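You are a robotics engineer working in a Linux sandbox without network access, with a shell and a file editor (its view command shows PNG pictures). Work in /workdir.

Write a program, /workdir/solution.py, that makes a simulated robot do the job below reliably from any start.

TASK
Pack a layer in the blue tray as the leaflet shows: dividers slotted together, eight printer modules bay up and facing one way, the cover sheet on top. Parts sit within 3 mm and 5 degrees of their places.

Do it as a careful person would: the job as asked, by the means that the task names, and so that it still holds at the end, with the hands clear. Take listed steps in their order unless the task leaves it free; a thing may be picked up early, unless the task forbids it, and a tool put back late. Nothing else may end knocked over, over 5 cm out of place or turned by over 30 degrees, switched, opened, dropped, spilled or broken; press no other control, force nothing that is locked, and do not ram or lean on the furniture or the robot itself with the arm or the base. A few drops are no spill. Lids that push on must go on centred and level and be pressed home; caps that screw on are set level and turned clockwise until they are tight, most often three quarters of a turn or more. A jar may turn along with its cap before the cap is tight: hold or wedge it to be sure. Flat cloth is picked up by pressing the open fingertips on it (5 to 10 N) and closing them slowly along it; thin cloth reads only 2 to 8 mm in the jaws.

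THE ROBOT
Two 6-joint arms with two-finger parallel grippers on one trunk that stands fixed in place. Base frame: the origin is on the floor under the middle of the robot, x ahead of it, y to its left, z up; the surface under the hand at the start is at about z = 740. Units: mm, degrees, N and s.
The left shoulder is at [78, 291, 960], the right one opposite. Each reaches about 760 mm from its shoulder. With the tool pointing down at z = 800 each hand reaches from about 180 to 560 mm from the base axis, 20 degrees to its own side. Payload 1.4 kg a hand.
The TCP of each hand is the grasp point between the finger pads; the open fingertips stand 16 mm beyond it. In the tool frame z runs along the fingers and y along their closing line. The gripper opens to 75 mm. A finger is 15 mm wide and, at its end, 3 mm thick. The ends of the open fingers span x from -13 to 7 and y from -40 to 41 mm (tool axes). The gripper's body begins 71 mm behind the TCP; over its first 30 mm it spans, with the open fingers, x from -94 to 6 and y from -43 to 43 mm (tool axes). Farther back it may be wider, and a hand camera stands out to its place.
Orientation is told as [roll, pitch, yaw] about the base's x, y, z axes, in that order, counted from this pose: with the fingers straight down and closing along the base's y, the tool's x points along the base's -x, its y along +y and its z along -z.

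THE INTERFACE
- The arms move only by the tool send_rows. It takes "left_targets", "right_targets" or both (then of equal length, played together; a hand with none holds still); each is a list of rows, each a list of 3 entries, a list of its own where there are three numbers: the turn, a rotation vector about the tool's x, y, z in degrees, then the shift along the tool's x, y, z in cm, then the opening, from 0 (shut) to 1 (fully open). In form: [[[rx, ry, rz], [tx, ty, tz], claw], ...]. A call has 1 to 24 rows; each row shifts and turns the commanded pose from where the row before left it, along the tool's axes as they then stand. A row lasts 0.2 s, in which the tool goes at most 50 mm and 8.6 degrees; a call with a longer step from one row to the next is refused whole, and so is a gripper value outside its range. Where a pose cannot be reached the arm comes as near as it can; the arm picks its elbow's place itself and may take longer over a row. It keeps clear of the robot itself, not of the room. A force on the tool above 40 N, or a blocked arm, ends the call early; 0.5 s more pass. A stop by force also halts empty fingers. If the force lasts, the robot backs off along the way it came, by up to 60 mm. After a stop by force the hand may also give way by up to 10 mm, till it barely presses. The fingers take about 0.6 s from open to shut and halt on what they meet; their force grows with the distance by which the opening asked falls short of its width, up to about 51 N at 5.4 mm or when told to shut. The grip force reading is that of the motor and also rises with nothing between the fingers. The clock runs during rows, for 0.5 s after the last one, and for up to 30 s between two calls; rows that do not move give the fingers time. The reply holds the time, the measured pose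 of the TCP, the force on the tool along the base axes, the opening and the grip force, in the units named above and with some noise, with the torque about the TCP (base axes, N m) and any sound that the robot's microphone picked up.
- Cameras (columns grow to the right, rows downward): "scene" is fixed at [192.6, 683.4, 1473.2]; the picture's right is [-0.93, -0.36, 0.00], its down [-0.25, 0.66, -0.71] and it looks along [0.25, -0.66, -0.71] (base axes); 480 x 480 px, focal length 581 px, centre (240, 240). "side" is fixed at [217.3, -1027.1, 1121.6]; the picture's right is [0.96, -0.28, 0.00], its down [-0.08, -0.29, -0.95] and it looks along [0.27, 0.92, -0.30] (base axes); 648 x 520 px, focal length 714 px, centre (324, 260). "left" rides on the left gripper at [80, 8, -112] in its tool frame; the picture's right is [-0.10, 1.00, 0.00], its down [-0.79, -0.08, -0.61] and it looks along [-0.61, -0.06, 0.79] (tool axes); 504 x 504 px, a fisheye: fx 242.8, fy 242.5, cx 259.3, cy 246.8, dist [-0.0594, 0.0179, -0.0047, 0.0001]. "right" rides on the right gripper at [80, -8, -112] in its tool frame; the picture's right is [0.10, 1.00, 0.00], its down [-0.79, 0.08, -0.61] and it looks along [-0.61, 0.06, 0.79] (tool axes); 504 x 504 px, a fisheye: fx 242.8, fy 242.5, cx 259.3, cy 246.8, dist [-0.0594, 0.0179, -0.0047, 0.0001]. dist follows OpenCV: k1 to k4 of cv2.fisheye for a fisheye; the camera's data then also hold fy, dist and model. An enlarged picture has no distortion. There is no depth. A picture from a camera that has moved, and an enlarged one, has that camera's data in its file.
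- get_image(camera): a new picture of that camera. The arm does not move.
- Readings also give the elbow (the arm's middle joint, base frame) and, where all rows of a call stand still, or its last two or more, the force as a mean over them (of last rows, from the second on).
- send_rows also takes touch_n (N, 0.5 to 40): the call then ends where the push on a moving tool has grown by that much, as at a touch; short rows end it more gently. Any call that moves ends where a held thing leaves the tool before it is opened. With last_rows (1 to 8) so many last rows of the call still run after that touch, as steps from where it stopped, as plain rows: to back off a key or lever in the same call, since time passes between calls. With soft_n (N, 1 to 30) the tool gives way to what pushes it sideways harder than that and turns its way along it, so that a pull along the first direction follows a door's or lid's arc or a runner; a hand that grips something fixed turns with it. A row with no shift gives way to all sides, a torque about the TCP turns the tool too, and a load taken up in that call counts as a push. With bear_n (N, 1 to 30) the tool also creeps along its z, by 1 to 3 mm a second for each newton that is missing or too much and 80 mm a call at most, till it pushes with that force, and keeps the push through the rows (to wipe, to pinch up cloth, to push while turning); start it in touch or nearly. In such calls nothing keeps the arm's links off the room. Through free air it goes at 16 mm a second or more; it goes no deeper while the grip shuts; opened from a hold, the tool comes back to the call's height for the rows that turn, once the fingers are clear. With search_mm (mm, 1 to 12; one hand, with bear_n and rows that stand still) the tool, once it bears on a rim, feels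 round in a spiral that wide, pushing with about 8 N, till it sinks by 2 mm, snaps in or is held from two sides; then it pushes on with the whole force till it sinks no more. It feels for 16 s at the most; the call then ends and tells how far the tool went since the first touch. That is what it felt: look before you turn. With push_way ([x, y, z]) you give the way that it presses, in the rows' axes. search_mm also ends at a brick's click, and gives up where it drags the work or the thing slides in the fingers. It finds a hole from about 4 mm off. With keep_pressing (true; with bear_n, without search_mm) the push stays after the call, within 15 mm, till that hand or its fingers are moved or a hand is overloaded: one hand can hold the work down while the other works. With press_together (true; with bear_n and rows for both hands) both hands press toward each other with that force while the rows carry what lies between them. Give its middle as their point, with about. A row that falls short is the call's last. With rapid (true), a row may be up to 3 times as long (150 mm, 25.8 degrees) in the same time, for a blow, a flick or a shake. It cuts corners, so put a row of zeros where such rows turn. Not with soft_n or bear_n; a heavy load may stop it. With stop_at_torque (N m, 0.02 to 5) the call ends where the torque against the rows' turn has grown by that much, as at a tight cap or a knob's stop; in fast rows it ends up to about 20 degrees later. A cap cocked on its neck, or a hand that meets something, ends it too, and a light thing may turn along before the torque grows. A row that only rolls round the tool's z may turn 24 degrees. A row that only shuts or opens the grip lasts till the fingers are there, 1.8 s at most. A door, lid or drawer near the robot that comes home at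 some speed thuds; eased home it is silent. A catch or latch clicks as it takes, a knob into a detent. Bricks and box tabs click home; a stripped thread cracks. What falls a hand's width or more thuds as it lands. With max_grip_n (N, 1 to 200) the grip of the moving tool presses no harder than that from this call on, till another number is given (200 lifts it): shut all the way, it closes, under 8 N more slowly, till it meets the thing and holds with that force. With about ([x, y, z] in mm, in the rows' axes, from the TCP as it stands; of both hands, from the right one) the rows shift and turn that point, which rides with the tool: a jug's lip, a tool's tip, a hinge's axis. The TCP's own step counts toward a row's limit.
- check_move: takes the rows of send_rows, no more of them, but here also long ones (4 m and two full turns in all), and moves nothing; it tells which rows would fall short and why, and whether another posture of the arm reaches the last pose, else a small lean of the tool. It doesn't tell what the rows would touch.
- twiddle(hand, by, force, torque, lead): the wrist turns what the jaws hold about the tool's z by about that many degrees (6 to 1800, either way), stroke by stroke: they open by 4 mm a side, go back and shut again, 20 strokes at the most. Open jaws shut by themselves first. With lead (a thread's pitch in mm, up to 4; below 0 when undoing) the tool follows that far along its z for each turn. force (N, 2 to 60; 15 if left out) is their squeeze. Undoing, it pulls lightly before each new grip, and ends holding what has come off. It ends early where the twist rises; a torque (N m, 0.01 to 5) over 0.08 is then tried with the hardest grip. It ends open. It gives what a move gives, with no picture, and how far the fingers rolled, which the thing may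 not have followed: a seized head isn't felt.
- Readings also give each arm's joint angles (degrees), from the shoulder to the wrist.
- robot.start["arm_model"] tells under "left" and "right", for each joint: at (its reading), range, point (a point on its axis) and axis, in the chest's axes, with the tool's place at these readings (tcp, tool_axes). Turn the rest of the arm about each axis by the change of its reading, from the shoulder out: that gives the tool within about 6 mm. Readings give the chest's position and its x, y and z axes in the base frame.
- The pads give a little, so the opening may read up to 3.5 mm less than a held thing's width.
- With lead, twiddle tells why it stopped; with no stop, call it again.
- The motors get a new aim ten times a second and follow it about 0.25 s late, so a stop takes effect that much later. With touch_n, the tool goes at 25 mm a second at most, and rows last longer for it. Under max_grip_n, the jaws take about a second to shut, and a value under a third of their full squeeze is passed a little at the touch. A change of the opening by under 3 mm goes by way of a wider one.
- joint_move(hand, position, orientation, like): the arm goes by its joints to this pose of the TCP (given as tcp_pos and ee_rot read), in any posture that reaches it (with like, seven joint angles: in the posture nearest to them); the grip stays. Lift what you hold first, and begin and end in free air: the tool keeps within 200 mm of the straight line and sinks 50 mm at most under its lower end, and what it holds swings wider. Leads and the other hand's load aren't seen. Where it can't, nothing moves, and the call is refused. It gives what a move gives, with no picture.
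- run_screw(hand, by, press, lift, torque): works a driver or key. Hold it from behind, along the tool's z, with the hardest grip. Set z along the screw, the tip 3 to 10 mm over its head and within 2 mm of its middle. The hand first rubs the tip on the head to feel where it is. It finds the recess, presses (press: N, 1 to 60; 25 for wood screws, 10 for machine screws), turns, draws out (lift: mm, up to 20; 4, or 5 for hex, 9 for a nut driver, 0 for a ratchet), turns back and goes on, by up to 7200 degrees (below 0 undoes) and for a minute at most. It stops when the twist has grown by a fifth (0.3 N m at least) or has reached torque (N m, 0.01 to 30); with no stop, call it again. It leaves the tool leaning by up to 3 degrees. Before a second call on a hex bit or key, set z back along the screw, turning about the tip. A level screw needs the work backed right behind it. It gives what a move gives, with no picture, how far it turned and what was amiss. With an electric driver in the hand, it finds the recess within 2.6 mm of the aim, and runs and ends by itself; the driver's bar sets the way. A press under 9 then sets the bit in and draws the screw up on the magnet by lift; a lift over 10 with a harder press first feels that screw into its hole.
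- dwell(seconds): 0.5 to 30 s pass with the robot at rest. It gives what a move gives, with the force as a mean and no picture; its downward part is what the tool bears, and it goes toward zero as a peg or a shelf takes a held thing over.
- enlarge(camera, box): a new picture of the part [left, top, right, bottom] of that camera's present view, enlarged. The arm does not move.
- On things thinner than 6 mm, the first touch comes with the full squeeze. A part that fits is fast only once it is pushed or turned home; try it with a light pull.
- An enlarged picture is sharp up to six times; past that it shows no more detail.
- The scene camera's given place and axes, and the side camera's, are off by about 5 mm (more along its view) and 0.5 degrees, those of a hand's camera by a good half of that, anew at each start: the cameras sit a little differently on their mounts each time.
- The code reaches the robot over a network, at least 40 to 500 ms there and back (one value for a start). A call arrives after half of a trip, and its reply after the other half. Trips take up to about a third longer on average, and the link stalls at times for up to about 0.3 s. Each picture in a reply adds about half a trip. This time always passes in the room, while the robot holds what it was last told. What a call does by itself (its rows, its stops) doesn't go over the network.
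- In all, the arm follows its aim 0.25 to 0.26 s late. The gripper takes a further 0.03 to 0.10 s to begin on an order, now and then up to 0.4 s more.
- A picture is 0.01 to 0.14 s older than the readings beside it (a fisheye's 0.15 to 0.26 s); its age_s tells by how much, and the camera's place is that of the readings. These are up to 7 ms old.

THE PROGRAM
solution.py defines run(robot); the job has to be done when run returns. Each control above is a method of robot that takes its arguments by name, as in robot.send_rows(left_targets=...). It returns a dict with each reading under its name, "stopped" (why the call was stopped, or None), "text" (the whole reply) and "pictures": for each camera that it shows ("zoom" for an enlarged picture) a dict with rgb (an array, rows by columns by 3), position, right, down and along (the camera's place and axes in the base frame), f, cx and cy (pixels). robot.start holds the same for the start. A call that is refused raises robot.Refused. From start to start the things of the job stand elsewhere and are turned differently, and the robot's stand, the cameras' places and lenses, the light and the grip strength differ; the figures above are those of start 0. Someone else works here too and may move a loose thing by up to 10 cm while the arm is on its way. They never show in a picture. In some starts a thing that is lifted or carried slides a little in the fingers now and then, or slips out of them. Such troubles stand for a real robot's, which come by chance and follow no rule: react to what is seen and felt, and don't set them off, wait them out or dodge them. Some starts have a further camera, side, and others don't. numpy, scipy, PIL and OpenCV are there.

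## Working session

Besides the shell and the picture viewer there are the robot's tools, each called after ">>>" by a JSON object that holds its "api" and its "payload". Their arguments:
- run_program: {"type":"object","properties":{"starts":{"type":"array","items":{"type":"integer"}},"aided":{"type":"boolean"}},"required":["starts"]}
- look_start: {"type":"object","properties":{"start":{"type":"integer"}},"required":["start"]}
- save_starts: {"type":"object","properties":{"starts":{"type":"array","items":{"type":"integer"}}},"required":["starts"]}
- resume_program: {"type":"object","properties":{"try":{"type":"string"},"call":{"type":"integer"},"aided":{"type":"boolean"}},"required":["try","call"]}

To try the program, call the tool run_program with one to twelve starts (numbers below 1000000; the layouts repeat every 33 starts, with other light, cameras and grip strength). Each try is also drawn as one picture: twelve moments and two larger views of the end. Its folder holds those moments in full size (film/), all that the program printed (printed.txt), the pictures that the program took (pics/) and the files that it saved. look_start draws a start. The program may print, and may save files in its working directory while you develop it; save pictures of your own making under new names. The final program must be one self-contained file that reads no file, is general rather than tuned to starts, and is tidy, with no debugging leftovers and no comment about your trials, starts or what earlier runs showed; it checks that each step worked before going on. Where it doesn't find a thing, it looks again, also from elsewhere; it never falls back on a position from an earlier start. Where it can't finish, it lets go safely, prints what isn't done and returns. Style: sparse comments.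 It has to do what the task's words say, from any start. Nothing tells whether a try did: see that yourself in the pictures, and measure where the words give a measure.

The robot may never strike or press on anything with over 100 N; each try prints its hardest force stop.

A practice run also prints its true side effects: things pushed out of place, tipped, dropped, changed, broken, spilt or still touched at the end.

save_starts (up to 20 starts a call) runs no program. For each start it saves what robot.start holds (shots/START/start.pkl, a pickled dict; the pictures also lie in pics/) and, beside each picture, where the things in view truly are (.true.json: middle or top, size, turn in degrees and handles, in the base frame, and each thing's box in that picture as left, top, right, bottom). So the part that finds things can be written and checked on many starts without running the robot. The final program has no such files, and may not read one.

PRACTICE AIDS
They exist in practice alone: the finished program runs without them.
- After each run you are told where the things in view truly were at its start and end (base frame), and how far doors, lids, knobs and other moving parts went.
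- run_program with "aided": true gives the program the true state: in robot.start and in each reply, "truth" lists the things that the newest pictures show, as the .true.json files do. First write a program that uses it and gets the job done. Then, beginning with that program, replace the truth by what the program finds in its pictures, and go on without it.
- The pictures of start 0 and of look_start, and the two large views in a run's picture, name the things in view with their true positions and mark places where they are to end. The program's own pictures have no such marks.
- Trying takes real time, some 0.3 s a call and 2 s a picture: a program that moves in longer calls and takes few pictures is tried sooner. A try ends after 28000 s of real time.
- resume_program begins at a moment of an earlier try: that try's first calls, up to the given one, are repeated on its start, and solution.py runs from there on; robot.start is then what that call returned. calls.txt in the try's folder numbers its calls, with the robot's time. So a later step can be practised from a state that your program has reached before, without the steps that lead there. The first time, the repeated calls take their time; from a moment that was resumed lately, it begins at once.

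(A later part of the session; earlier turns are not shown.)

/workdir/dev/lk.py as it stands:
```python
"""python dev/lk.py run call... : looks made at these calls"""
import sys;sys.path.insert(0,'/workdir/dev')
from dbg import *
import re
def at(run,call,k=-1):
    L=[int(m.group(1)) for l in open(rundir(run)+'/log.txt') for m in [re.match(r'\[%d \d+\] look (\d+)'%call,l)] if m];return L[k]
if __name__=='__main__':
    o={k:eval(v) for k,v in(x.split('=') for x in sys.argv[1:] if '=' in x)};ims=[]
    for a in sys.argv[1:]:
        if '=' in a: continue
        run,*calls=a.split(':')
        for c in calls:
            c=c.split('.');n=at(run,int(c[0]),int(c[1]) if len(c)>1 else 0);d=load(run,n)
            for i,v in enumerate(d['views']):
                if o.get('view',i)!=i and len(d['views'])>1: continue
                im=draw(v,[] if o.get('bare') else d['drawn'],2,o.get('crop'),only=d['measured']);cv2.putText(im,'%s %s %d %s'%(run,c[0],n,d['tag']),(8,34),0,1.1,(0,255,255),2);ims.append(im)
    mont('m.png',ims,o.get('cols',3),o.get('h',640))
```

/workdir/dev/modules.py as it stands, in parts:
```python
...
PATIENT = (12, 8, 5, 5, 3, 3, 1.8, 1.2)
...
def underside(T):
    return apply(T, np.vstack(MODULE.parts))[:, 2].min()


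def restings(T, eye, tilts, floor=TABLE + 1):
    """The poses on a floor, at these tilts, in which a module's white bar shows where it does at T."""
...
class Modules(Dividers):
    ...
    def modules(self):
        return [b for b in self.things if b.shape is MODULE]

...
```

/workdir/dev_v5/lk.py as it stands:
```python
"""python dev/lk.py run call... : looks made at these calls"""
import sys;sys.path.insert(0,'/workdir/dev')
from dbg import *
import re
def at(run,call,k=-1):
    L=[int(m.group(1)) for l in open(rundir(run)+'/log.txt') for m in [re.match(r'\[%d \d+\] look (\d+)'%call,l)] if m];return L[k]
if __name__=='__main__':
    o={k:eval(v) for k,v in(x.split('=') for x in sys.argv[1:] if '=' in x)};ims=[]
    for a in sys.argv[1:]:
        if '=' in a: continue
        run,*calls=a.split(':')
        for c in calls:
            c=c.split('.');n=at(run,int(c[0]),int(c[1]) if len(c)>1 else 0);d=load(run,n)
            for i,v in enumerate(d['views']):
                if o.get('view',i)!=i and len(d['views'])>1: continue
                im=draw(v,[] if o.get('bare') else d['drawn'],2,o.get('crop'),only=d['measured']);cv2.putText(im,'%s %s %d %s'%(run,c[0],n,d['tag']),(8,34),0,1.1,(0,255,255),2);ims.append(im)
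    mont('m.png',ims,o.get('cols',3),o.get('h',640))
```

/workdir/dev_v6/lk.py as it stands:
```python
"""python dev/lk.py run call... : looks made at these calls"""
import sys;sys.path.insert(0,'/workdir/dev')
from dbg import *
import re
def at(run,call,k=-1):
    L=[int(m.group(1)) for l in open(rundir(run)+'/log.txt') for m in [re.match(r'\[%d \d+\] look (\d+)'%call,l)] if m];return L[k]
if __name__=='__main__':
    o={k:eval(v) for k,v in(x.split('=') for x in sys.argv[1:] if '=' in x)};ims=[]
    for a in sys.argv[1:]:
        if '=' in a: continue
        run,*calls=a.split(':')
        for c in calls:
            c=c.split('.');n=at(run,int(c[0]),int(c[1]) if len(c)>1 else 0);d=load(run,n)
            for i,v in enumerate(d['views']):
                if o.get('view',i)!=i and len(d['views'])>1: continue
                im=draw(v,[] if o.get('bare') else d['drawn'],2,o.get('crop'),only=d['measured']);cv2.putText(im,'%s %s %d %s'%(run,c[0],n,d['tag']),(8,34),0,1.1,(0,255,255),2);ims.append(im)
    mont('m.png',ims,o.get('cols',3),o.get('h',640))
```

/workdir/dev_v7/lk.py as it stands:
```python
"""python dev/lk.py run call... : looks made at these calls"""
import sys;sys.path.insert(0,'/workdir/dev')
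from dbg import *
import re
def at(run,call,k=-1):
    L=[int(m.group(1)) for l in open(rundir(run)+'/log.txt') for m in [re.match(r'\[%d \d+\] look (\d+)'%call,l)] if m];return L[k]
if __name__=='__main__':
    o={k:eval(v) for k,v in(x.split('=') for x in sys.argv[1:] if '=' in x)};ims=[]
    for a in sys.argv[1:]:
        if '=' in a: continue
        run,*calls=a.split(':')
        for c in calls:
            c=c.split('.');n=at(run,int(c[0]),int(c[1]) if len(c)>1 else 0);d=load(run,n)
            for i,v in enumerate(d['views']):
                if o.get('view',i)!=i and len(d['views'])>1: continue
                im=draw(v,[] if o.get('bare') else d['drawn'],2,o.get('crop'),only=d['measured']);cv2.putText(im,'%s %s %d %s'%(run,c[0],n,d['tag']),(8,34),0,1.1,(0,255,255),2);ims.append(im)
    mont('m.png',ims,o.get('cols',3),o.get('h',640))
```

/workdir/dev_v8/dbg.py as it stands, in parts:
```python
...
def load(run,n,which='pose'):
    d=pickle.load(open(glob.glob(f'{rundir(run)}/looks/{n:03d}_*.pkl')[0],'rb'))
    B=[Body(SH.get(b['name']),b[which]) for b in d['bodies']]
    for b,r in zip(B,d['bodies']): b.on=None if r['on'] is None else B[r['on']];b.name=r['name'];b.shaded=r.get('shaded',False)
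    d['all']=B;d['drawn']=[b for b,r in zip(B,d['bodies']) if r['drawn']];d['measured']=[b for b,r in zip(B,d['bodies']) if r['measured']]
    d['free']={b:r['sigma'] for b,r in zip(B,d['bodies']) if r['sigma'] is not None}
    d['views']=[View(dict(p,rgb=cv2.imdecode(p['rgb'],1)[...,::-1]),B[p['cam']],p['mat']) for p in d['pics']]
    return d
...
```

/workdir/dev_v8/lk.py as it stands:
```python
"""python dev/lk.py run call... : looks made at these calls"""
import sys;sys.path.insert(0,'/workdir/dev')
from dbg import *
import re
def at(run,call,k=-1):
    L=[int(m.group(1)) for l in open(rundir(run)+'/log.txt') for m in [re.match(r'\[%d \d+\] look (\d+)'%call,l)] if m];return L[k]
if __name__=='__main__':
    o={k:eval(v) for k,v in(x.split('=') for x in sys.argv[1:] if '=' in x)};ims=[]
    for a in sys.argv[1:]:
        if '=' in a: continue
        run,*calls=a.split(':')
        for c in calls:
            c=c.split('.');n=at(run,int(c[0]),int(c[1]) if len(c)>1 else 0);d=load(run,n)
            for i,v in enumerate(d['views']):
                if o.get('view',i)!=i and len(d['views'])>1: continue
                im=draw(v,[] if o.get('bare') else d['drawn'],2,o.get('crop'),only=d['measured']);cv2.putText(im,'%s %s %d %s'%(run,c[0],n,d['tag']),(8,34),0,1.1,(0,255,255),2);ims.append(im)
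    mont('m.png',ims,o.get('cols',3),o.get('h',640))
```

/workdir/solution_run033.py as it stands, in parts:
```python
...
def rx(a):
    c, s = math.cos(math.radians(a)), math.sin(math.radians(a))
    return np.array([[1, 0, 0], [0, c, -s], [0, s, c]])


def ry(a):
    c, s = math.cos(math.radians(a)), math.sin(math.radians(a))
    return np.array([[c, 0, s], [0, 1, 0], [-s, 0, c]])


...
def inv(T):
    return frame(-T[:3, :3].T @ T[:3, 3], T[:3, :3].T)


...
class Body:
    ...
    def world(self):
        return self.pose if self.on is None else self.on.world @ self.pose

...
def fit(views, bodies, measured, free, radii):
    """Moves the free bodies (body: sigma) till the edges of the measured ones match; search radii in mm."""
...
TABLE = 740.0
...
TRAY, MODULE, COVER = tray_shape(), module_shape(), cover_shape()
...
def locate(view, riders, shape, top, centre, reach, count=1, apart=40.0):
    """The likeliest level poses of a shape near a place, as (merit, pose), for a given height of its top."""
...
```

View /workdir/m.png

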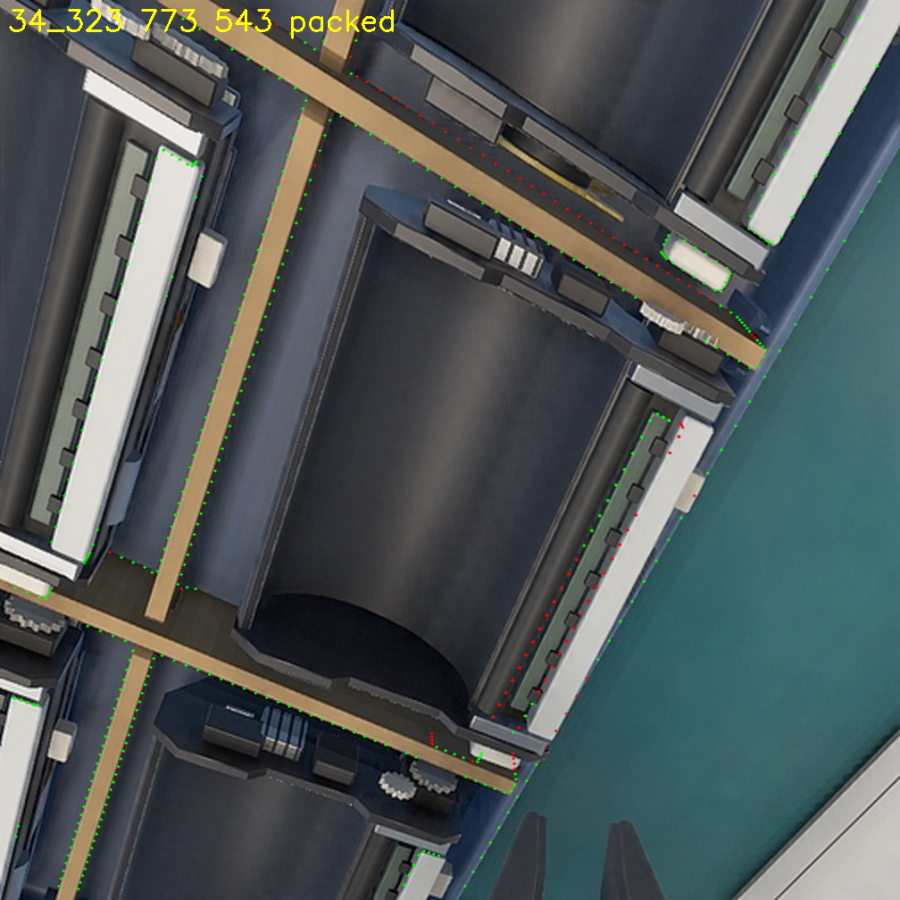

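```bash
cd /workdir; F='nudge|route arch|candidate .* False|  *bay | lift |tips'; W=200 ./tr 34 325 262 300 | grep -vE "$F" | head -30; echo; W=200 ./tr 34 325 585 612 | grep -vE "$F" | head -30; echo;  W=200 ./tr 34 298 312 352 | grep -vE "$F" | head -40
```

```text
[266 461] packed 0 [-0.78 0.12 0.09 0.33 0.12 0.21] moved [0.15 0.04] [0.92 0.98 0.99] [122. 35. 20.]/0/0 True 224
[266 461] STEP module 2
[266 461] MOVE 1 right cell 7.72 [351.35 54.13 760.35] -154.31 grip 3.5 1.0 [587.81 -211.3 760.]
[269 469] at module [-0.21 -1.92 -0.49 -0.48 0.04 0.55] [0.99 0.97 0.98] vs truth [-0.31 5.99 0.63] yaw 1.2 tilt 22
[272 475] gripped 3.6 [0.47 1.12 -0.82 -0.18 0.09 0.08]
[274 477] held [-33.31 -10.07 9.78] [0.07 -0.27 -0.32 0.65 -0.11 -0.24] [0.98 0.95 0.97]
[278 484] held [-33.77 -8.76 9.37] [0.19 -0.45 0.28 8.87 2.65 -1.03] [0.39 0.46 0.65]
[284 500] TROUBLE fill_cell (1,) a module has to be taken anew
[284 500] MOVE 1 right cell 12.21 [355.09 58.66 773.58] -153.92 grip 1.6 9.0 [589.18 -211.23 760.]
[287 506] at module [3.37 -10.57 -19.29 15.5 -0.91 2.] [0.96 0.99 0.95] vs truth [-0.75 5.9 1.59] yaw 1.2 tilt 7
[289 510] at module [0.35 -0.95 -0.12 -0.49 -0.19 0.31] [0.97 0.99 0.97] vs truth [-1.51 6.58 1.57] yaw 1.6 tilt 7
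[292 517] gripped 2.6 [-0. 0.04 1.08 -0.13 -0.02 0.14]
[294 519] held [1.09 -27.83 6.54] [-0.7 -0.76 -3.29 -5.78 0.04 -0.63] [0.96 0.98 0.98]
[298 527] held [1.05 -27.79 6.46] [-0.06 -0.3 -0.92 -2.08 -0.03 0.21] [0.95 0.95 0.97]

[586 1060] at module [-2.35 4.54 0.75 0.54 0.27 0.89] [0.97 0.98 0.98] vs truth [1.58 6.07 1.28] yaw 0.9 tilt 0
[590 1068] gripped 2.9 [-1.07 0.39 -0.34 -0.01 -0.15 -0.16]
[592 1070] held [-33.28 -8.7 9.99] [-0.02 0.19 -0.42 0.07 0.04 -0.1] [0.96 0.97 0.99]
[596 1077] held [-33.33 -9.91 10.29] [0. -0.21 -1.63 -2.59 1.57 -1.57] [0.44 0.18 0.29]
[602 1096] TROUBLE fill_cell (7,) a module has to be taken anew
[602 1096] MOVE 7 right cell 2.8 [349.77 -15.05 771.11] 0.74 grip 3.5 2.8 [517.52 -47.31 760.]
[605 1099] at module [0.24 -5.82 -10.77 -25.31 -0.13 -0.22] [0.88 0.85 0.97] vs truth [0.98 7.24 2.28] yaw 1.6 tilt 26
[607 1103] at module [0.47 0.18 0.15 -0.14 0. 0.04] [0.97 0.95 0.97] vs truth [1.45 7.47 2.34] yaw 1.6 tilt 26
[610 1109] gripped 3.3 [1.66 1.17 0.65 -0.03 0.18 0.16]
[612 1111] held [-33.29 -6.5 8.96] [-0. 0.15 -0.07 0.12 0. -0.06] [0.95 0.94 0.99]

[315 448] packed 1 [0.9 0.47 0.11 0.32 -0.06 0.38] moved [0.3 0.28] [0.95 0.99 0.99] [42. 35. 20.]/0/0 [125. 33. 20.]/0/0 True 184
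[315 448] STEP module 3
[315 448] MOVE 2 left cell 2.0 [429.61 332.15 757.43] -97.1 grip 3.5 2.0 [533.66 -45.27 760.]
[318 454] at module [-4.33 -2.33 0.04 0.57 0.35 0.23] [0.9 0.97 0.98] vs truth [14.84 -1.27 -1.46] yaw -0.9 tilt 0
[321 459] gripped 3.1 [1.28 -0.57 0.34 0.18 0.13 -0.13]
[323 461] held [-33.09 -8.35 9.23] [-0.2 0.73 -0.22 0.11 -0.02 -0.03] [0.91 0.94 0.98]
[328 471] held [-32.89 -3.5 13.4] [-0.04 -3.03 -3.13 6.23 -0.98 0.72] [0.36 0.49 0.3]
[333 483] TROUBLE fill_cell (2,) a module has to be taken anew
[333 483] MOVE 2 left cell 2.0 [454.74 222.23 757.21] -90.01 grip 3.5 2.0 [534.24 -40.43 760.]
[336 486] vantage left 360 58 168.85
[339 490] candidate [323.34 363.71] True 0.9 6.72 vs truth [17.34 -0.29 0.91] yaw -0.8 tilt 7
[340 490] candidate [434.63 337.56] True 0.9 1.16 vs truth [16.63 -3.44 -1.37] yaw -1.0 tilt 0
[341 490] candidate [650.29 348.27] True 0.83 19.82 vs truth [17.29 -7.73 0.46] yaw -1.3 tilt 20
[342 490] candidate [462.86 224.96] True 0.96 26.05 vs truth [13.86 -3.04 -0.31] yaw -1.2 tilt 26
[343 490] candidate [723.63 160.27] True 0.9 0.37 vs truth [12.63 -8.73 1.18] yaw -1.2 tilt 0
[343 490] vantage left 360 58 163.44
[347 493] candidate [543.63 222.21] True 0.78 0.49 vs truth [14.63 -6.79 -1.71] yaw -1.3 tilt 0
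[348 493] TROUBLE fill_cell (2,) a module was not where it had been
[348 493] MOVE 2 left cell 2.0 [462.86 224.96 760.69] -90.18 grip 3.5 2.0 [534.24 -40.43 760.]
[351 502] at module [2.9 -0.9 -0.44 0.08 0.15 -0.29] [0.81 0.97 0.98] vs truth [12.84 -5.94 -0.33] yaw -1.5 tilt 26
```

```bash
cd /workdir; F='nudge|route arch|candidate .* False|  *bay | lift |tips'; W=200 ./tr 34 325 425 452 | grep -vE "$F" | head -24; echo; W=200 ./tr 34 327 270 302 | grep -vE "$F" | head -30; echo;  W=200 ./tr 34 322 350 385 | grep -vE "$F" | head -20; echo; W=180 ./tr 34 316 625 900 | grep -E "MOVE|TROUBLE|at module|gripped|packed"
```

```text
[428 753] MOVE 4 right cell 0.0 [357.72 -21.97 758.45] -0.04 grip 3.5 0.0 [518.11 -295.31 760.]
[432 764] vantage right 360 58 -136.96
[435 769] candidate [424.89 -21.85] True 0.88 2.97 vs truth [2.89 10.15 2.03] yaw 1.1 tilt 0
[435 769] vantage left 360 58 163.44
[438 773] candidate [562.05 300.1] True 0.96 0.4 vs truth [-2.95 10.1 1.23] yaw 1.1 tilt 0
[439 773] candidate [694.13 274.37] True 0.8 0.44 vs truth [-2.87 12.37 1.26] yaw 0.7 tilt 0
[440 773] candidate [655.51 90.58] True 0.89 0.81 vs truth [0.51 11.58 -1.67] yaw 1.1 tilt 0
[442 773] TROUBLE fill_cell (4,) a module was not where it had been
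[442 773] MOVE 4 right cell 2.0 [424.89 -21.85 758.03] -3.86 grip 3.5 2.0 [518.11 -295.31 760.]
[445 787] at module [-0.91 -3.38 -0.57 -2.42 0.81 0.22] [0.97 0.96 0.97] vs truth [1.77 6.87 1.28] yaw 1.4 tilt 0
[448 794] gripped 3.2 [1.35 0.35 0.44 -0.02 0.07 0.13]
[450 796] held [-33.28 -9.41 15.84] [-0.29 -3.42 -9.71 -16.65 0.77 0.31] [0.93 0.9 0.98]

[270 423] vantage left 360 58 163.44
[273 435] candidate [335.36 320.58] True 0.82 26.25 vs truth [-6.64 9.58 2.71] yaw 1.9 tilt 26
[276 435] candidate [692.78 370.22] True 0.69 1.31 vs truth [-19.22 15.22 1.27] yaw 0.8 tilt 0
[277 435] vantage left 360 50 165.96
[281 447] vantage right 360 58 -138.37
[284 454] vantage left 360 66 167.2
[287 461] vantage left 360 50 -174.9
[292 466] vantage left 360 42 151.03
[295 474] candidate [765.48 197.74] True 0.75 0.37 vs truth [-0.52 26.74 1.11] yaw 2.2 tilt 0
[298 474] TROUBLE fill_cell (0,) a module was not where it had been
[298 474] MOVE 0 left relay 1.0 [348.02 213.62 759.17] -154.29 grip 3.5 1.0 [340. 55. 756.5]
[301 489] at module [2.87 -2.63 0. -0.16 0.27 -0.13] [0.88 0.96 0.97] vs truth [-5.7 10.72 1.33] yaw 1.6 tilt 7

[353 562] watch [0.5 -0.84 0.57 -0.1 0.47 -0.24] in hand [0.01 0.08 0.21 0.22 0.43 0.04] [0.95 0.96 0.9] [0.92 0.89 0.98]
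[359 570] packed 1 [0.56 0.55 0.01 0.05 0.04 -0.12] moved [0.06 1.33] [0.96 0.98 0.87] [42. 36. 20.]/0/0 [123. 34. 20.]/0/0 True 136
[359 570] STEP module 3
[359 570] MOVE 2 right cell 5.39 [556.13 -55.99 759.47] 62.98 grip 15 4.0 [495.84 -242.37 760.]
[362 575] at module [1.02 -0.77 -0.27 0.97 0.29 -3.84] [0.96 0.94 0.96] vs truth [12.3 -0.44 1.33] yaw 0.1 tilt 5
[367 584] TROUBLE fill_cell (2,) the fingers do not get down to a module
[368 586] MOVE 2 right cell 6.15 [479.24 92.27 757.42] -97.95 grip 15 5.8 [495.84 -242.37 760.]
[371 589] at module [0.12 -4.18 0.19 -1.08 1.29 0.44] [0.52 0.96 0.78] vs truth [11.08 0.73 -1.44] yaw -0.5 tilt 0
[374 596] gripped 16.8 [-0.47 -0.41 -0.3 -0.02 -0.03 0.01]
[376 598] held [-3.1 18.97 10.49] [-0.03 -0.07 -0.75 0.42 -0.1 0.35] [0.61 0.99 0.84]
[380 605] held [-3.03 19.06 10.7] [-0.03 -0.01 -0.33 0.4 -0.11 0.08] [0.91 0.96 0.97]
[385 612] watch [-0.86 0.23 3.36 0.59 0.23 -0.01] in hand [0.42 0.17 0.1 0.54 0.24 0.01] [0.85 0.99 0.96] [0.85 0.8 0.94]

[670 1275] MOVE 1 right cell 0.0 [427.6 -233.32 777.78] -3.19 grip 3.5 0.0 [540.36 -337.62 760.]
[673 1283] at module [1.38 -0.85 -0.42 -0.05 0.08 -0.34] [0.97 0.99 0.98] vs truth [-1.06 -1.32 1.78] yaw -0.5 tilt 16
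[676 1290] gripped 3.5 [-0.32 -0.78 -0.89 -0.1 -0.03 0.06]
[693 1318] packed 1 [-0.18 0.83 -0.01 -0.02 0.01 0.06] moved [0.05 0.12] [0.95 0.98 0.98] [41. 36. 20.]/0/0 [123. 34. 20.]/1/0 True 186
[693 1318] MOVE 2 right cell 4.3 [436.01 -109.06 760.99] 21.44 grip 15 3.0 [533.92 -256.79 760.]
[745 1422] TROUBLE fill_cell (2,) a module was not where it had been
[745 1422] MOVE 2 right cell 6.01 [438.42 -112.23 762.95] 23.05 grip 15 4.0 [534.68 -259.31 760.]
[766 1463] TROUBLE fill_cell (2,) a module was not where it had been
[766 1463] MOVE 2 right cell 2.8 [429.82 -102.4 766.73] 32.1 grip 3.5 2.8 [534.54 -257.96 760.]
[813 1558] TROUBLE fill_cell (2,) a module was not where it had been
[813 1558] MOVE 2 right cell 8.0 [308.19 85.62 757.41] 100.42 grip 1.6 8.0 [535.2 -259.38 760.]
[817 1570] at module [1.97 1.37 0.54 0.52 -1.03 -0.41] [0.93 0.95 0.95] vs truth [-1.52 2.31 -1.04] yaw 0.0 tilt 0
[822 1580] gripped 2.8 [-0.65 -0.55 -0.04 -0.34 0.29 -0.04]
[845 1618] packed 2 [-0.96 -1.48 -0.02 -0.05 -0.03 -0.04] moved [-0.03 -0.75] [0.88 0.99 0.97] [-41. 34. 20.]/-1/0 [41. 36. 20.]/0/0 [123. 34. 20.]/1/0 True 182
[845 1618] MOVE 3 right cell 8.0 [438.27 -112.83 763.26] 22.36 grip 1.6 8.0 [527.88 -175.94 760.]
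[848 1627] at module [-5.61 -5.29 -0.09 -18.45 7.82 -15.78] [0.81 0.92 0.97] vs truth [-1. 0.78 1.09] yaw 0.2 tilt 49
[848 1627] TROUBLE fill_cell (3,) a module needs another grip
[848 1627] MOVE 3 right cell 2.0 [435. -119.22 766.09] 5.21 grip 3.5 2.0 [527.88 -175.94 760.]
[851 1633] at module [-0.9 -0.89 -0.85 -0.4 0.66 0.14] [0.97 0.96 0.98] vs truth [-1.79 -0.52 1.18] yaw -0.2 tilt 49
[854 1640] gripped 3.4 [-0.88 -0.58 1.08 -0.12 -0.22 0.01]
[875 1674] packed 3 [-0.19 0.16 0.13 0.1 -0.09 0.38] moved [0.35 0.82] [0.96 0.98 0.99] [-41. 34. 20.]/-1/0 [41. 36. 20.]/0/0 [-122. 36. 20.]/0/0 [123. 34. 20.]/1/0 True 188
[875 1674] MOVE 4 left relay 0.0 [346.36 198.92 757.32] -170.75 grip 3.5 0.0 [355. -20. 756.5]
[898 1717] TROUBLE fill_cell (4,) a module was not where it had been
[898 1717] MOVE 4 left relay 0.0 [300.69 178.89 757.6] -169.57 grip 3.5 0.0 [355. -20. 756.5]
```

```bash
cd /workdir; grep -E "candidate .* True|packed|at module" runs/034_start3*/log.txt | grep "vs truth" | awk '{t=$NF; if (t>28 || (t>8 && t<19)) print}' | sed 's/  */ /g' | cut -c1-170 | head -50; echo; W=200 ./tr 34 323 455 600 | grep -vE 'nudge|route arch|  *bay | lift |tips|vantage' | head -70
```

```text
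runs/034_start316/log.txt:[470 867] candidate [ 436.17 -107.88] True 0.58 11.02 vs truth [-0.83 11.12 -7. ] yaw -4.7 tilt 74
runs/034_start316/log.txt:[525 974] candidate [ 435.45 -108.06] True 0.56 11.02 vs truth [-1.55 10.94 -6.76] yaw -4.8 tilt 74
runs/034_start316/log.txt:[541 1005] candidate [ 430.41 -101.02] True 0.65 38.51 vs truth [-6.59 17.98 -1.43] yaw 6.2 tilt 74
runs/034_start316/log.txt:[603 1134] candidate [ 437.57 -110.7 ] True 0.58 28.62 vs truth [ 0.57 8.3 -5.22] yaw -3.2 tilt 74
runs/034_start316/log.txt:[623 1169] candidate [ 428.95 -235.23] True 0.92 15.45 vs truth [-1.05 -2.23 -0.11] yaw -0.5 tilt 16
runs/034_start316/log.txt:[663 1256] candidate [ 436.01 -109.06] True 0.55 11.82 vs truth [-0.99 9.94 -7.01] yaw -4.6 tilt 74
runs/034_start316/log.txt:[673 1283] at module [ 1.38 -0.85 -0.42 -0.05 0.08 -0.34] [0.97 0.99 0.98] vs truth [-1.06 -1.32 1.78] yaw -0.5 tilt 16
runs/034_start316/log.txt:[745 1422] candidate [ 438.42 -112.23] True 0.57 29.22 vs truth [ 1.42 6.77 -5.05] yaw -2.9 tilt 74
runs/034_start316/log.txt:[759 1450] candidate [ 429.82 -102.4 ] True 0.66 39.01 vs truth [-7.18 16.6 -1.27] yaw 6.1 tilt 74
runs/034_start316/log.txt:[813 1558] candidate [ 438.27 -112.83] True 0.57 29.16 vs truth [ 1.27 6.17 -4.74] yaw -3.6 tilt 74
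runs/034_start316/log.txt:[848 1627] at module [ -5.61 -5.29 -0.09 -18.45 7.82 -15.78] [0.81 0.92 0.97] vs truth [-1. 0.78 1.09] yaw 0.2 tilt 49
runs/034_start316/log.txt:[851 1633] at module [-0.9 -0.89 -0.85 -0.4 0.66 0.14] [0.97 0.96 0.98] vs truth [-1.79 -0.52 1.18] yaw -0.2 tilt 49
runs/034_start323/log.txt:[555 870] at module [-0.38 -0.09 0.11 0.01 -0. 0.03] [0.91 0.9 0.93] vs truth [-3.97 -5.82 -0.12] yaw -1.1 tilt 17
runs/034_start324/log.txt:[46 87] candidate [299.03 17.08] True 0.85 10.49 vs truth [-2.97 2.08 0.89] yaw -0.3 tilt 10
runs/034_start324/log.txt:[359 582] candidate [300.54 20.1 ] True 0.85 10.31 vs truth [-1.46 5.1 0.75] yaw -0.2 tilt 9
runs/034_start324/log.txt:[406 668] at module [-3.41 0.73 -0.26 0.65 -0.22 -0.46] [0.85 0.93 0.88] vs truth [1.42 3.14 0.52] yaw -0.6 tilt 9

[455 645] FORCED MODULE right [296.31 264.56 836.58]
[455 650] STOPPED forced drop
[455 650] TROUBLE fill_cell (4,) the right arm was stopped: forced drop
[463 656] candidate [456.93 -119.4] False 0.51 0.0 vs truth [-2.07 12.6 -15.] yaw 20.7 tilt 19
[466 656] candidate [490.35 -86.74] False 0.48 0.0 vs truth [-28.65 33.26 -4.] yaw 45.7 tilt 0
[469 693] candidate [475.32 262.48] True 0.95 0.66 vs truth [4.32 -4.52 -1.59] yaw -1.4 tilt 0
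[470 693] candidate [607.6 326.91] True 0.93 1.94 vs truth [6.6 -7.09 1.11] yaw -1.6 tilt 2
[471 693] candidate [607.7 326.93] False 0.95 1.86 vs truth [6.7 -7.07 1.06] yaw -1.5 tilt 2
[474 699] candidate [707.6 228.01] True 0.93 0.39 vs truth [2.6 -9.99 1.22] yaw -1.8 tilt 0
[477 699] candidate [480. -103.5] False 0.0 0.0 vs truth [21. 28.5 -15.] yaw -2.0 tilt 19
[478 699] candidate [817.5 -27.] False 0.0 0.0 vs truth [112.5 -265. 0.] yaw -44.0 tilt 0
[482 723] candidate [531.39 -208.97] False 0.92 1.07 vs truth [-0.61 -4.97 -2.34] yaw 0.2 tilt 0
[484 723] candidate [574.5 -118.5] False 0.0 0.0 vs truth [55.5 1.5 -4.] yaw 0.5 tilt 0
[486 723] candidate [564. -36.] False 0.0 0.0 vs truth [56. 4. -4.] yaw 0.5 tilt 0
[489 740] candidate [154. -39.5] False 0.0 0.0 vs truth [-305. 92.5 -15.] yaw -32.0 tilt 19
[490 740] candidate [157. 20.5] False 0.0 0.0 vs truth [-302. 152.5 -15.] yaw -32.0 tilt 19
[493 747] candidate [852.5 68.] False 0.0 0.0 vs truth [147.5 -170. 0.] yaw -44.0 tilt 0
[494 747] candidate [605. 623.] False 0.0 0.0 vs truth [4. 289. -1.] yaw -55.0 tilt 2
[495 747] candidate [603.31 329.6] False 0.89 2.34 vs truth [2.31 -4.4 1.36] yaw 0.3 tilt 2
[496 747] candidate [707.74 231.01] False 0.85 1.23 vs truth [2.74 -6.99 1.69] yaw -1.0 tilt 0
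[497 747] candidate [472.98 264.66] False 0.74 0.61 vs truth [1.98 -2.34 -1.91] yaw -1.4 tilt 0
[502 759] candidate [466.04 -160.14] True 0.72 0.04 vs truth [7.04 -28.14 -10.97] yaw -4.1 tilt 19
[503 759] candidate [888.5 9.5] False 0.42 0.0 vs truth [183.5 -228.5 0.] yaw -29.0 tilt 0
[504 759] candidate [686. -224.5] False 0.0 0.0 vs truth [154. -20.5 -4.] yaw 35.0 tilt 0
[504 759] overlook right 70.23 190.39 [11.65 47.17 68.35 59.22 4.65 -31.2]
[509 776] unseen 0.16351587
[514 791] candidate [458.25 -136.76] True 0.75 17.31 vs truth [-0.75 -4.76 -2.36] yaw 1.3 tilt 19
[516 791] candidate [529.59 -209.71] False 0.92 0.55 vs truth [-2.41 -5.71 -2.68] yaw -0.4 tilt 0
[519 814] candidate [475.16 263.23] True 0.95 0.52 vs truth [4.16 -3.77 -1.67] yaw -1.3 tilt 0
[520 814] candidate [607.55 328.01] True 0.95 2.03 vs truth [6.55 -5.99 1.16] yaw -1.4 tilt 2
[521 814] candidate [607.33 328.02] False 0.95 2.14 vs truth [6.33 -5.98 1.23] yaw -1.5 tilt 2
[524 819] candidate [707.8 228.49] True 0.95 0.47 vs truth [2.8 -9.51 1.27] yaw -1.8 tilt 0
[524 819] MOVE 4 right cell 0.0 [457.04 -136.28 768.64] -56.95 grip 3.5 0.0 [455.47 -215.62 760.]
[527 823] at module [0.33 -0.59 -0.06 0.11 0.02 0.36] [0.75 0.91 0.92] vs truth [-2.26 -4.89 -2.36] yaw 1.4 tilt 19
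[533 834] TROUBLE fill_cell (4,) the fingers do not get down to a module
[534 835] overlook right 69.39 188.0 [32.41 44.94 74. 55.79 -12.87 27.71]
[539 839] MOVE 4 right cell 2.0 [459.18 -137.73 766.89] -56.97 grip 3.5 2.0 [457.04 -216.04 760.]
[542 847] at module [1.52 -2.72 -0.27 -0.09 -0.03 -0.25] [0.83 0.87 0.87] vs truth [-2.19 -6.54 -5.11] yaw -1.2 tilt 19
[547 856] TROUBLE fill_cell (4,) the fingers do not get down to a module
[548 858] overlook right 70.23 190.39 [14.79 45.02 70.84 58.63 4.36 -34.33]
[552 862] MOVE 4 right cell 1.0 [459.38 -139.02 772.88] -42.12 grip 3.5 1.0 [457.79 -217. 760.]
[555 870] at module [-0.38 -0.09 0.11 0.01 -0. 0.03] [0.91 0.9 0.93] vs truth [-3.97 -5.82 -0.12] yaw -1.1 tilt 17
[558 876] gripped 3.7 [-0.83 -0.12 -0.5 0.11 -0.02 -0.08]
[560 878] held [33.25 -10.99 7.79] [0.15 -0.51 -0.08 0.99 -0.18 -0.36] [0.97 0.98 0.97]
[563 880] FORCED MODULE right [466.48 -166.29 851.85]
[563 883] STOPPED forced drop
[563 883] TROUBLE fill_cell (4,) the right arm was stopped: forced drop
[571 888] candidate [462.01 -154.95] True 0.69 0.06 vs truth [5.01 -8.95 -12.02] yaw 15.6 tilt 27
[574 895] candidate [475.48 262.17] True 0.93 0.49 vs truth [4.48 -4.83 -1.71] yaw -1.3 tilt 0
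[575 895] candidate [607.87 326.91] True 0.95 2.15 vs truth [6.87 -7.09 1.24] yaw -1.5 tilt 2
[576 895] candidate [607.79 326.92] False 0.92 2.14 vs truth [6.79 -7.08 1.23] yaw -1.5 tilt 2
[579 900] candidate [708.43 228.79] True 0.91 0.49 vs truth [3.43 -9.21 1.29] yaw -1.6 tilt 0
[580 900] candidate [813. -24.] False 0.0 0.0 vs truth [108. -262. 0.] yaw -44.0 tilt 0
[580 900] overlook right 70.23 190.39 [12.38 46.39 69.75 58.54 4.58 -31.93]
[584 905] MOVE 4 right cell 1.0 [458.95 -151.4 759.96] -58.06 grip 3.5 1.0 [456.8 -216.06 760.]
[587 912] at module [1.32 -1.46 -0. 0. 0. -0.55] [0.5 0.5 0.5] vs truth [1.41 -7.3 -12.04] yaw 8.4 tilt 27
[592 922] gripped 0.0 [-0.49 -1.65 0.09 0.43 -0.92 -0.02]
[592 922] TROUBLE fill_cell (4,) a module was missed
[594 925] overlook right 69.39 188.0 [29.96 43.94 77.63 52.61 -12.64 30.21]
[598 928] MOVE 4 right cell 1.0 [452.65 -144.74 769.3] -74.47 grip 3.5 1.0 [455.55 -215.78 760.]
```

```bash
cd /workdir; grep -E "^\[(383|406|421|470|541) .*look" runs/034_start316/log.txt | tr '\n' ';'; echo; grep -E "^\[(463|477|502|509|514|524|539|552|571|584|598) .*look" runs/034_start323/log.txt | awk '{print $1,$4,$5}' | tr '\n' ';'; OMP_NUM_THREADS=1 python dev/lk.py 34_316:406.-1:541.-1 34_323:509.-1:524.-1:584.-1:598.-1 view=1 cols=3 h=520
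```

```text
[383 688] look 243 packed ;[383 688] look 244 packed ;[383 688] look 245 packed ;[406 734] look 360 packed ;[406 734] look 361 packed ;[406 734] look 362 packed ;[421 763] look 367 packed ;[421 763] look 368 packed ;[421 763] look 369 packed ;[421 763] look 370 askew ;[421 763] look 371 askew ;[421 763] look 372 askew ;[421 763] look 373 askew ;[421 763] look 374 askew ;[421 763] look 375 askew ;[421 763] look 376 askew ;[470 867] look 672 module ;[470 867] look 673 module ;[470 867] look 674 module ;[470 867] look 675 module ;[470 867] look 676 module ;[470 867] look 677 module ;[470 867] look 678 module ;[470 867] look 679 module ;[470 867] look 680 module ;[470 867] look 681 module ;[470 867] look 682 module ;[470 867] look 683 module ;[541 1005] look 1059 module ;[541 1005] look 1060 module ;[541 1005] look 1061 module ;[541 1005] look 1062 module ;[541 1005] look 1063 module ;[541 1005] look 1064 module ;[541 1005] look 1065 module ;[541 1005] look 1066 module ;[541 1005] look 1067 module ;[541 1005] look 1068 module ;[541 1005] look 1069 module ;[541 1005] look 1070 module ;
[463 228 packed;[463 229 packed;[463 230 packed;[463 231 askew;[463 232 askew;[463 233 askew;[463 234 askew;[463 235 askew;[463 236 askew;[463 237 askew;[463 238 askew;[463 239 askew;[477 261 packed;[477 262 packed;[477 263 packed;[477 264 askew;[477 265 askew;[477 266 askew;[477 267 askew;[477 268 askew;[477 269 askew;[477 270 askew;[502 381 packed;[502 382 packed;[502 383 packed;[509 407 packed;[509 408 packed;[509 409 packed;[509 410 askew;[509 411 askew;[509 412 askew;[509 413 askew;[509 414 askew;[509 415 askew;[509 416 askew;[514 418 packed;[514 419 packed;[514 420 packed;[514 421 askew;[514 422 askew;[514 423 askew;[514 424 askew;[514 425 askew;[514 426 askew;[514 427 askew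;[514 428 askew;[514 429 askew;[524 446 module;[539 449 packed;[539 450 packed;[539 451 packed;[539 452 askew;[552 455 packed;[552 456 packed;[552 457 packed;[552 458 askew;[571 462 packed;[571 463 packed;[571 464 packed;[584 483 packed;[584 484 packed;[584 485 packed;[598 490 packed;[598 491 packed;[598 492 packed;[598 493 askew;
```

View /workdir/m.png

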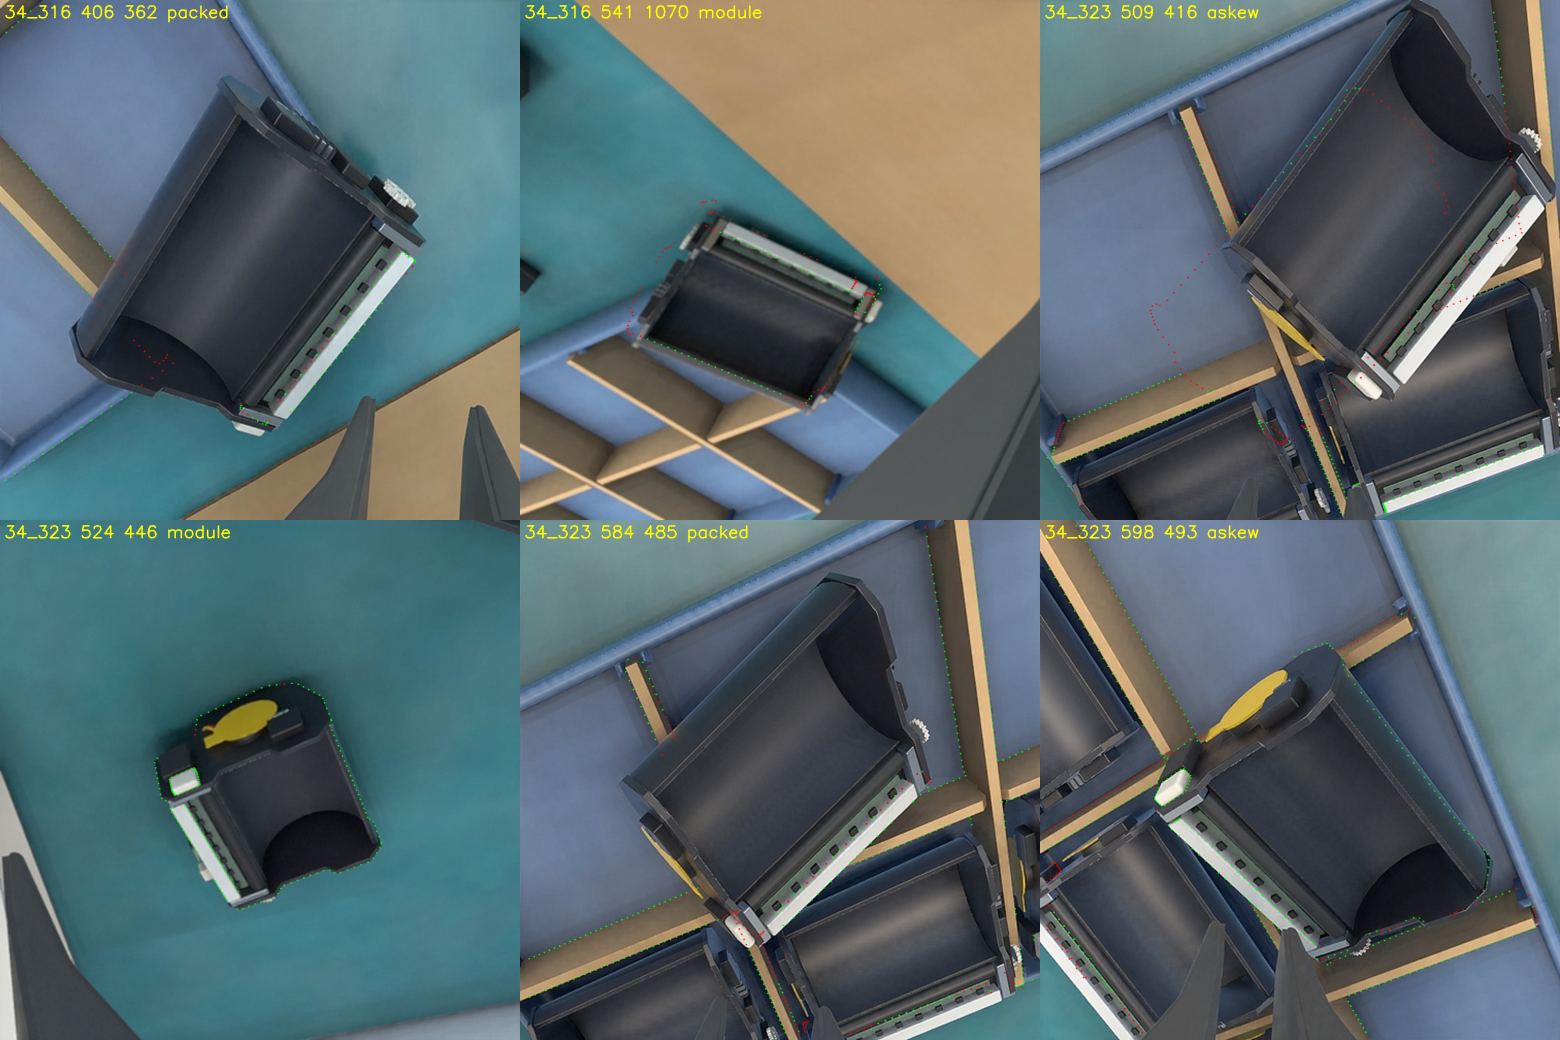

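```bash
cd /workdir; cat > dev/x30.py <<'E'
import sys;sys.path.insert(0,'/workdir/dev')
import job as J
from job import *
from dbg import load,draw,mont
import log,time
for m in list(sys.modules.values()):
    if getattr(m,'__file__','') and '/workdir/dev/' in (m.__file__ or '') and hasattr(m,'note'): m.note=lambda *a:None; m.keep=lambda *a,**k:0
CASES={'34_316':[243,360,367,672,1059],'34_323':[228,261,381,407,418,449,455,462,483,490]}
def setup(run,n):
    d=load(run,n,'before');mod=[b for b in d['free'] if b.shape is MODULE][0]
    hand=d['views'][0].camera.on;riders=[hand]+[b for b in d['all'] if b.on is hand and b.shape is not None]
    tray=[b for b in d['all'] if b.shape is TRAY][0]
    t=min([t for t in d['truth'] if 'printer' in t['name']],key=lambda t:np.linalg.norm(mod.world[:3,3]-t['centre']))
    tt=[t for t in d['truth'] if 'layer tray' in t['name']]
    return d,mod,hand,riders,tray,t,tt
def onefit(d,mod,hand,tray,W,radii=PATIENT,views=None):
    mod.shaded=False;mod.pose=inv(mod.on.world)@W if mod.on else W
    fit(views or d['views'][-1:],d['drawn'],[mod],{mod:np.array((8,8,8,12,12,9.))},radii)
    return mod.score,mod.shares,mod.world.copy(),mod.seen
if __name__=='__main__':
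  for run,ns in CASES.items():
    for n in ns:
        d,mod,hand,riders,tray,t,tt=setup(run,n);v=d['views'][-1];eye=v.camera.world[:3,3];start=mod.world
        off=tray.world[:3,3]+[0,0,11]-tt[0]['centre'] if tt else 0
        t0=time.time();A=max((locate(v,riders,MODULE,TABLE+h,start[:2,3],36)[0]+(h,) for h in (28,38,50)),key=lambda a:a[0]);t1=time.time()
        res=[]
        for a in (-70,-48,-24,0,24,50):
            for b in (-36,-18,0,18,36):
                for floor in (1,14,27):
                    W=next(restings(A[1],eye,[ry(b)@rx(a)],TABLE+floor))
                    res.append(onefit(d,mod,hand,tray,W)+((a,b,floor),))
        res.sort(key=lambda r:-r[0])
        print(run,n,'truth tilt',t['tilt'],'anchor %.2f h%d'%(A[0],A[2]),'t %.1f %.1f'%(t1-t0,time.time()-t1))
        good=[r for r in res if np.linalg.norm(r[2][:3,3]-res[0][2][:3,3])<3 and r[0]>res[0][0]-.08]
        for r in res[:1]+[r for r in res if not any(r is g for g in good)][:1]: print('    %.2f'%r[0],r[1],r[3],r[2][:3,3]-t['centre']-off,'tilt %.0f'%math.degrees(math.acos(r[2][2,2])),'under %.0f'%(underside(r[2])-TABLE),r[4])
        print('      good',len(good),[g[4] for g in good][:14],flush=True)
E
OMP_NUM_THREADS=1 python dev/x30.py
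```

```text
34_316 243 truth tilt 26 anchor 1.30 h38 t 0.9 10.9
    0.96 [0.96 0.98 0.98] 190 [-0.24  1.2   1.47] tilt 26 under 22 (0, 0, 1)
    0.76 [0.76 0.92 0.88] 185 [-1.84  0.16  3.69] tilt 27 under 22 (-48, 18, 14)
      good 24 [(0, 0, 1), (0, -18, 1), (-24, 0, 1), (-24, -18, 1), (0, 0, 14), (-24, -36, 1), (0, -18, 14), (0, -36, 14), (-24, 0, 14), (-24, 18, 1), (-24, -18, 14), (-24, 18, 14), (-48, 0, 1), (-48, -18, 1)]
34_316 360 truth tilt 26 anchor 1.29 h28 t 1.0 9.9
    0.88 [0.88 0.95 0.97] 172 [0.53 0.19 0.76] tilt 26 under 21 (-24, -36, 27)
    0.79 [0.81 0.79 0.92] 166 [0.47 0.27 0.68] tilt 26 under 21 (-48, -18, 1)
      good 27 [(-24, -36, 27), (0, -18, 27), (0, -18, 1), (0, -18, 14), (-48, 18, 14), (0, 0, 27), (-24, 0, 27), (-24, 18, 1), (0, 18, 14), (0, 18, 1), (-24, 18, 27), (-24, 18, 14), (-24, 36, 14), (-48, -18, 14)]
34_316 367 truth tilt 74 anchor 0.55 h28 t 0.9 11.7
    0.40 [0.41 0.4  0.4 ] 186 [ 9.49 -2.77 -0.05] tilt 54 under -10 (-24, 36, 1)
    0.34 [0.34 0.34 0.4 ] 188 [  2.52 -10.38  15.7 ] tilt 29 under 14 (0, -36, 14)
      good 1 [(-24, 36, 1)]
34_316 672 truth tilt 74 anchor 1.22 h28 t 0.9 10.8
    0.77 [0.92 0.77 0.75] 197 [ 3.52  7.47 -4.59] tilt 72 under -5 (-70, 0, 14)
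    0.61 [0.61 0.66 0.66] 198 [ 3.05  9.04 -2.44] tilt 74 under -4 (-70, -18, 14)
      good 4 [(-70, 0, 14), (-70, -18, 1), (-70, 0, 1), (-70, 18, 1)]
34_316 1059 truth tilt 74 anchor 1.27 h28 t 1.1 11.7
    0.83 [0.83 0.94 0.88] 209 [-0.09  7.51 -9.32] tilt 68 under -9 (-70, 0, 1)
    0.72 [0.72 0.89 0.84] 202 [-1.32  8.4  -8.75] tilt 65 under -9 (-70, 18, 1)
      good 1 [(-70, 0, 1)]
34_323 228 truth tilt 19 anchor 0.99 h28 t 0.9 16.8
    0.60 [0.6  0.86 0.87] 129 [-1.36  0.93 -0.89] tilt 13 under 7 (0, -18, 1)
    0.50 [0.5  0.5  0.27] 57 [-25.83  -2.36  39.12] tilt 63 under 28 (-48, -36, 27)
      good 2 [(0, -18, 1), (-24, -18, 1)]
34_323 261 truth tilt 19 anchor 1.23 h28 t 0.9 21.3
    0.68 [0.68 0.74 0.8 ] 11 [57.53 18.05 22.41] tilt 73 under 24 (-70, 0, 27)
    0.64 [0.64 0.79 0.72] 89 [59.49 22.75 -7.57] tilt 14 under 4 (24, 0, 1)
      good 1 [(-70, 0, 27)]
34_323 381 truth tilt 19 anchor 1.22 h38 t 1.0 17.9
    0.89 [0.89 0.92 0.87] 151 [-0.89  0.6   0.89] tilt 20 under 5 (0, -18, 14)
    0.76 [0.76 0.87 0.74] 143 [ 0.12  0.11 -0.53] tilt 20 under 3 (24, -18, 1)
      good 2 [(0, -18, 14), (0, -18, 1)]
34_323 407 truth tilt 19 anchor 1.19 h28 t 0.9 13.1
    0.83 [0.83 0.93 0.92] 180 [-0.87 -0.67  0.37] tilt 19 under 5 (0, -18, 14)
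    0.76 [0.76 0.9  0.9 ] 195 [ 0.31  0.4  -3.02] tilt 15 under 4 (-24, -18, 14)
      good 2 [(0, -18, 14), (0, 0, 27)]
34_323 418 truth tilt 19 anchor 1.10 h28 t 0.9 16.0
    0.82 [0.82 0.95 0.94] 181 [-1.19 -0.65  0.5 ] tilt 19 under 6 (-24, -36, 14)
    0.72 [0.72 0.92 0.92] 181 [ 0.95  0.08 -2.25] tilt 18 under 3 (24, -18, 1)
      good 8 [(-24, -36, 14), (-24, 0, 14), (-24, -18, 14), (0, -18, 14), (0, -36, 14), (0, -18, 1), (0, 0, 14), (0, 0, 27)]
34_323 449 truth tilt 19 anchor 1.25 h38 t 0.8 14.4
    0.92 [0.92 0.94 0.94] 186 [-0.65  0.59 -1.71] tilt 19 under 4 (24, -18, 14)
    0.82 [0.82 0.86 0.91] 195 [ 0.2   1.3  -4.05] tilt 16 under 3 (0, 0, 14)
      good 7 [(24, -18, 14), (0, -36, 14), (0, -18, 27), (0, -18, 14), (0, -18, 1), (-24, -36, 14), (0, 0, 27)]
34_323 455 truth tilt 17 anchor 1.21 h38 t 0.9 14.3
    0.92 [0.93 0.92 0.93] 187 [-1.93 -0.31 -0.15] tilt 17 under 8 (0, -18, 14)
    0.80 [0.8  0.92 0.93] 201 [-1.18 -0.82 -1.06] tilt 20 under 5 (-24, -36, 14)
      good 3 [(0, -18, 14), (0, -36, 14), (0, -18, 27)]
34_323 462 truth tilt 27 anchor 0.94 h28 t 0.9 15.7
    0.94 [0.94 0.95 0.97] 158 [-1.47  0.49  0.29] tilt 27 under 5 (0, 0, 14)
    0.81 [0.9  0.81 0.85] 159 [-1.7   0.3   0.57] tilt 26 under 5 (0, -36, 1)
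      good 13 [(0, 0, 14), (-24, 0, 1), (0, 0, 1), (0, -18, 14), (-24, -18, 14), (-24, 0, 14), (-24, -36, 1), (0, -18, 1), (-24, -18, 1), (-48, -18, 1), (-24, 0, 27), (-24, -36, 14), (-48, -18, 14)]
34_323 483 truth tilt 27 anchor 1.21 h28 t 0.9 14.1
    0.86 [0.86 0.94 0.96] 186 [-1.42  0.43  0.84] tilt 27 under 5 (-24, 0, 14)
    0.65 [0.66 0.65 0.68] 183 [-10.74   3.71  24.79] tilt 43 under 24 (-48, -36, 27)
      good 12 [(-24, 0, 14), (-24, 0, 27), (-24, -18, 1), (-24, -18, 14), (0, -18, 14), (-24, -36, 14), (-24, -36, 1), (0, -36, 14), (0, 0, 1), (0, 0, 14), (0, -18, 1), (0, -36, 1)]
34_323 490 truth tilt 24 anchor 1.09 h28 t 0.9 14.1
    0.89 [0.89 0.97 0.93] 175 [-0.14 -1.37 -1.5 ] tilt 23 under 2 (0, -36, 1)
    0.69 [0.69 0.77 0.79] 165 [-3.98 -1.15  8.89] tilt 30 under 12 (-24, -18, 14)
      good 8 [(0, -36, 1), (0, -18, 1), (0, 0, 14), (0, 0, 1), (-24, -36, 1), (-24, 0, 1), (0, -18, 14), (-24, -18, 1)]
```

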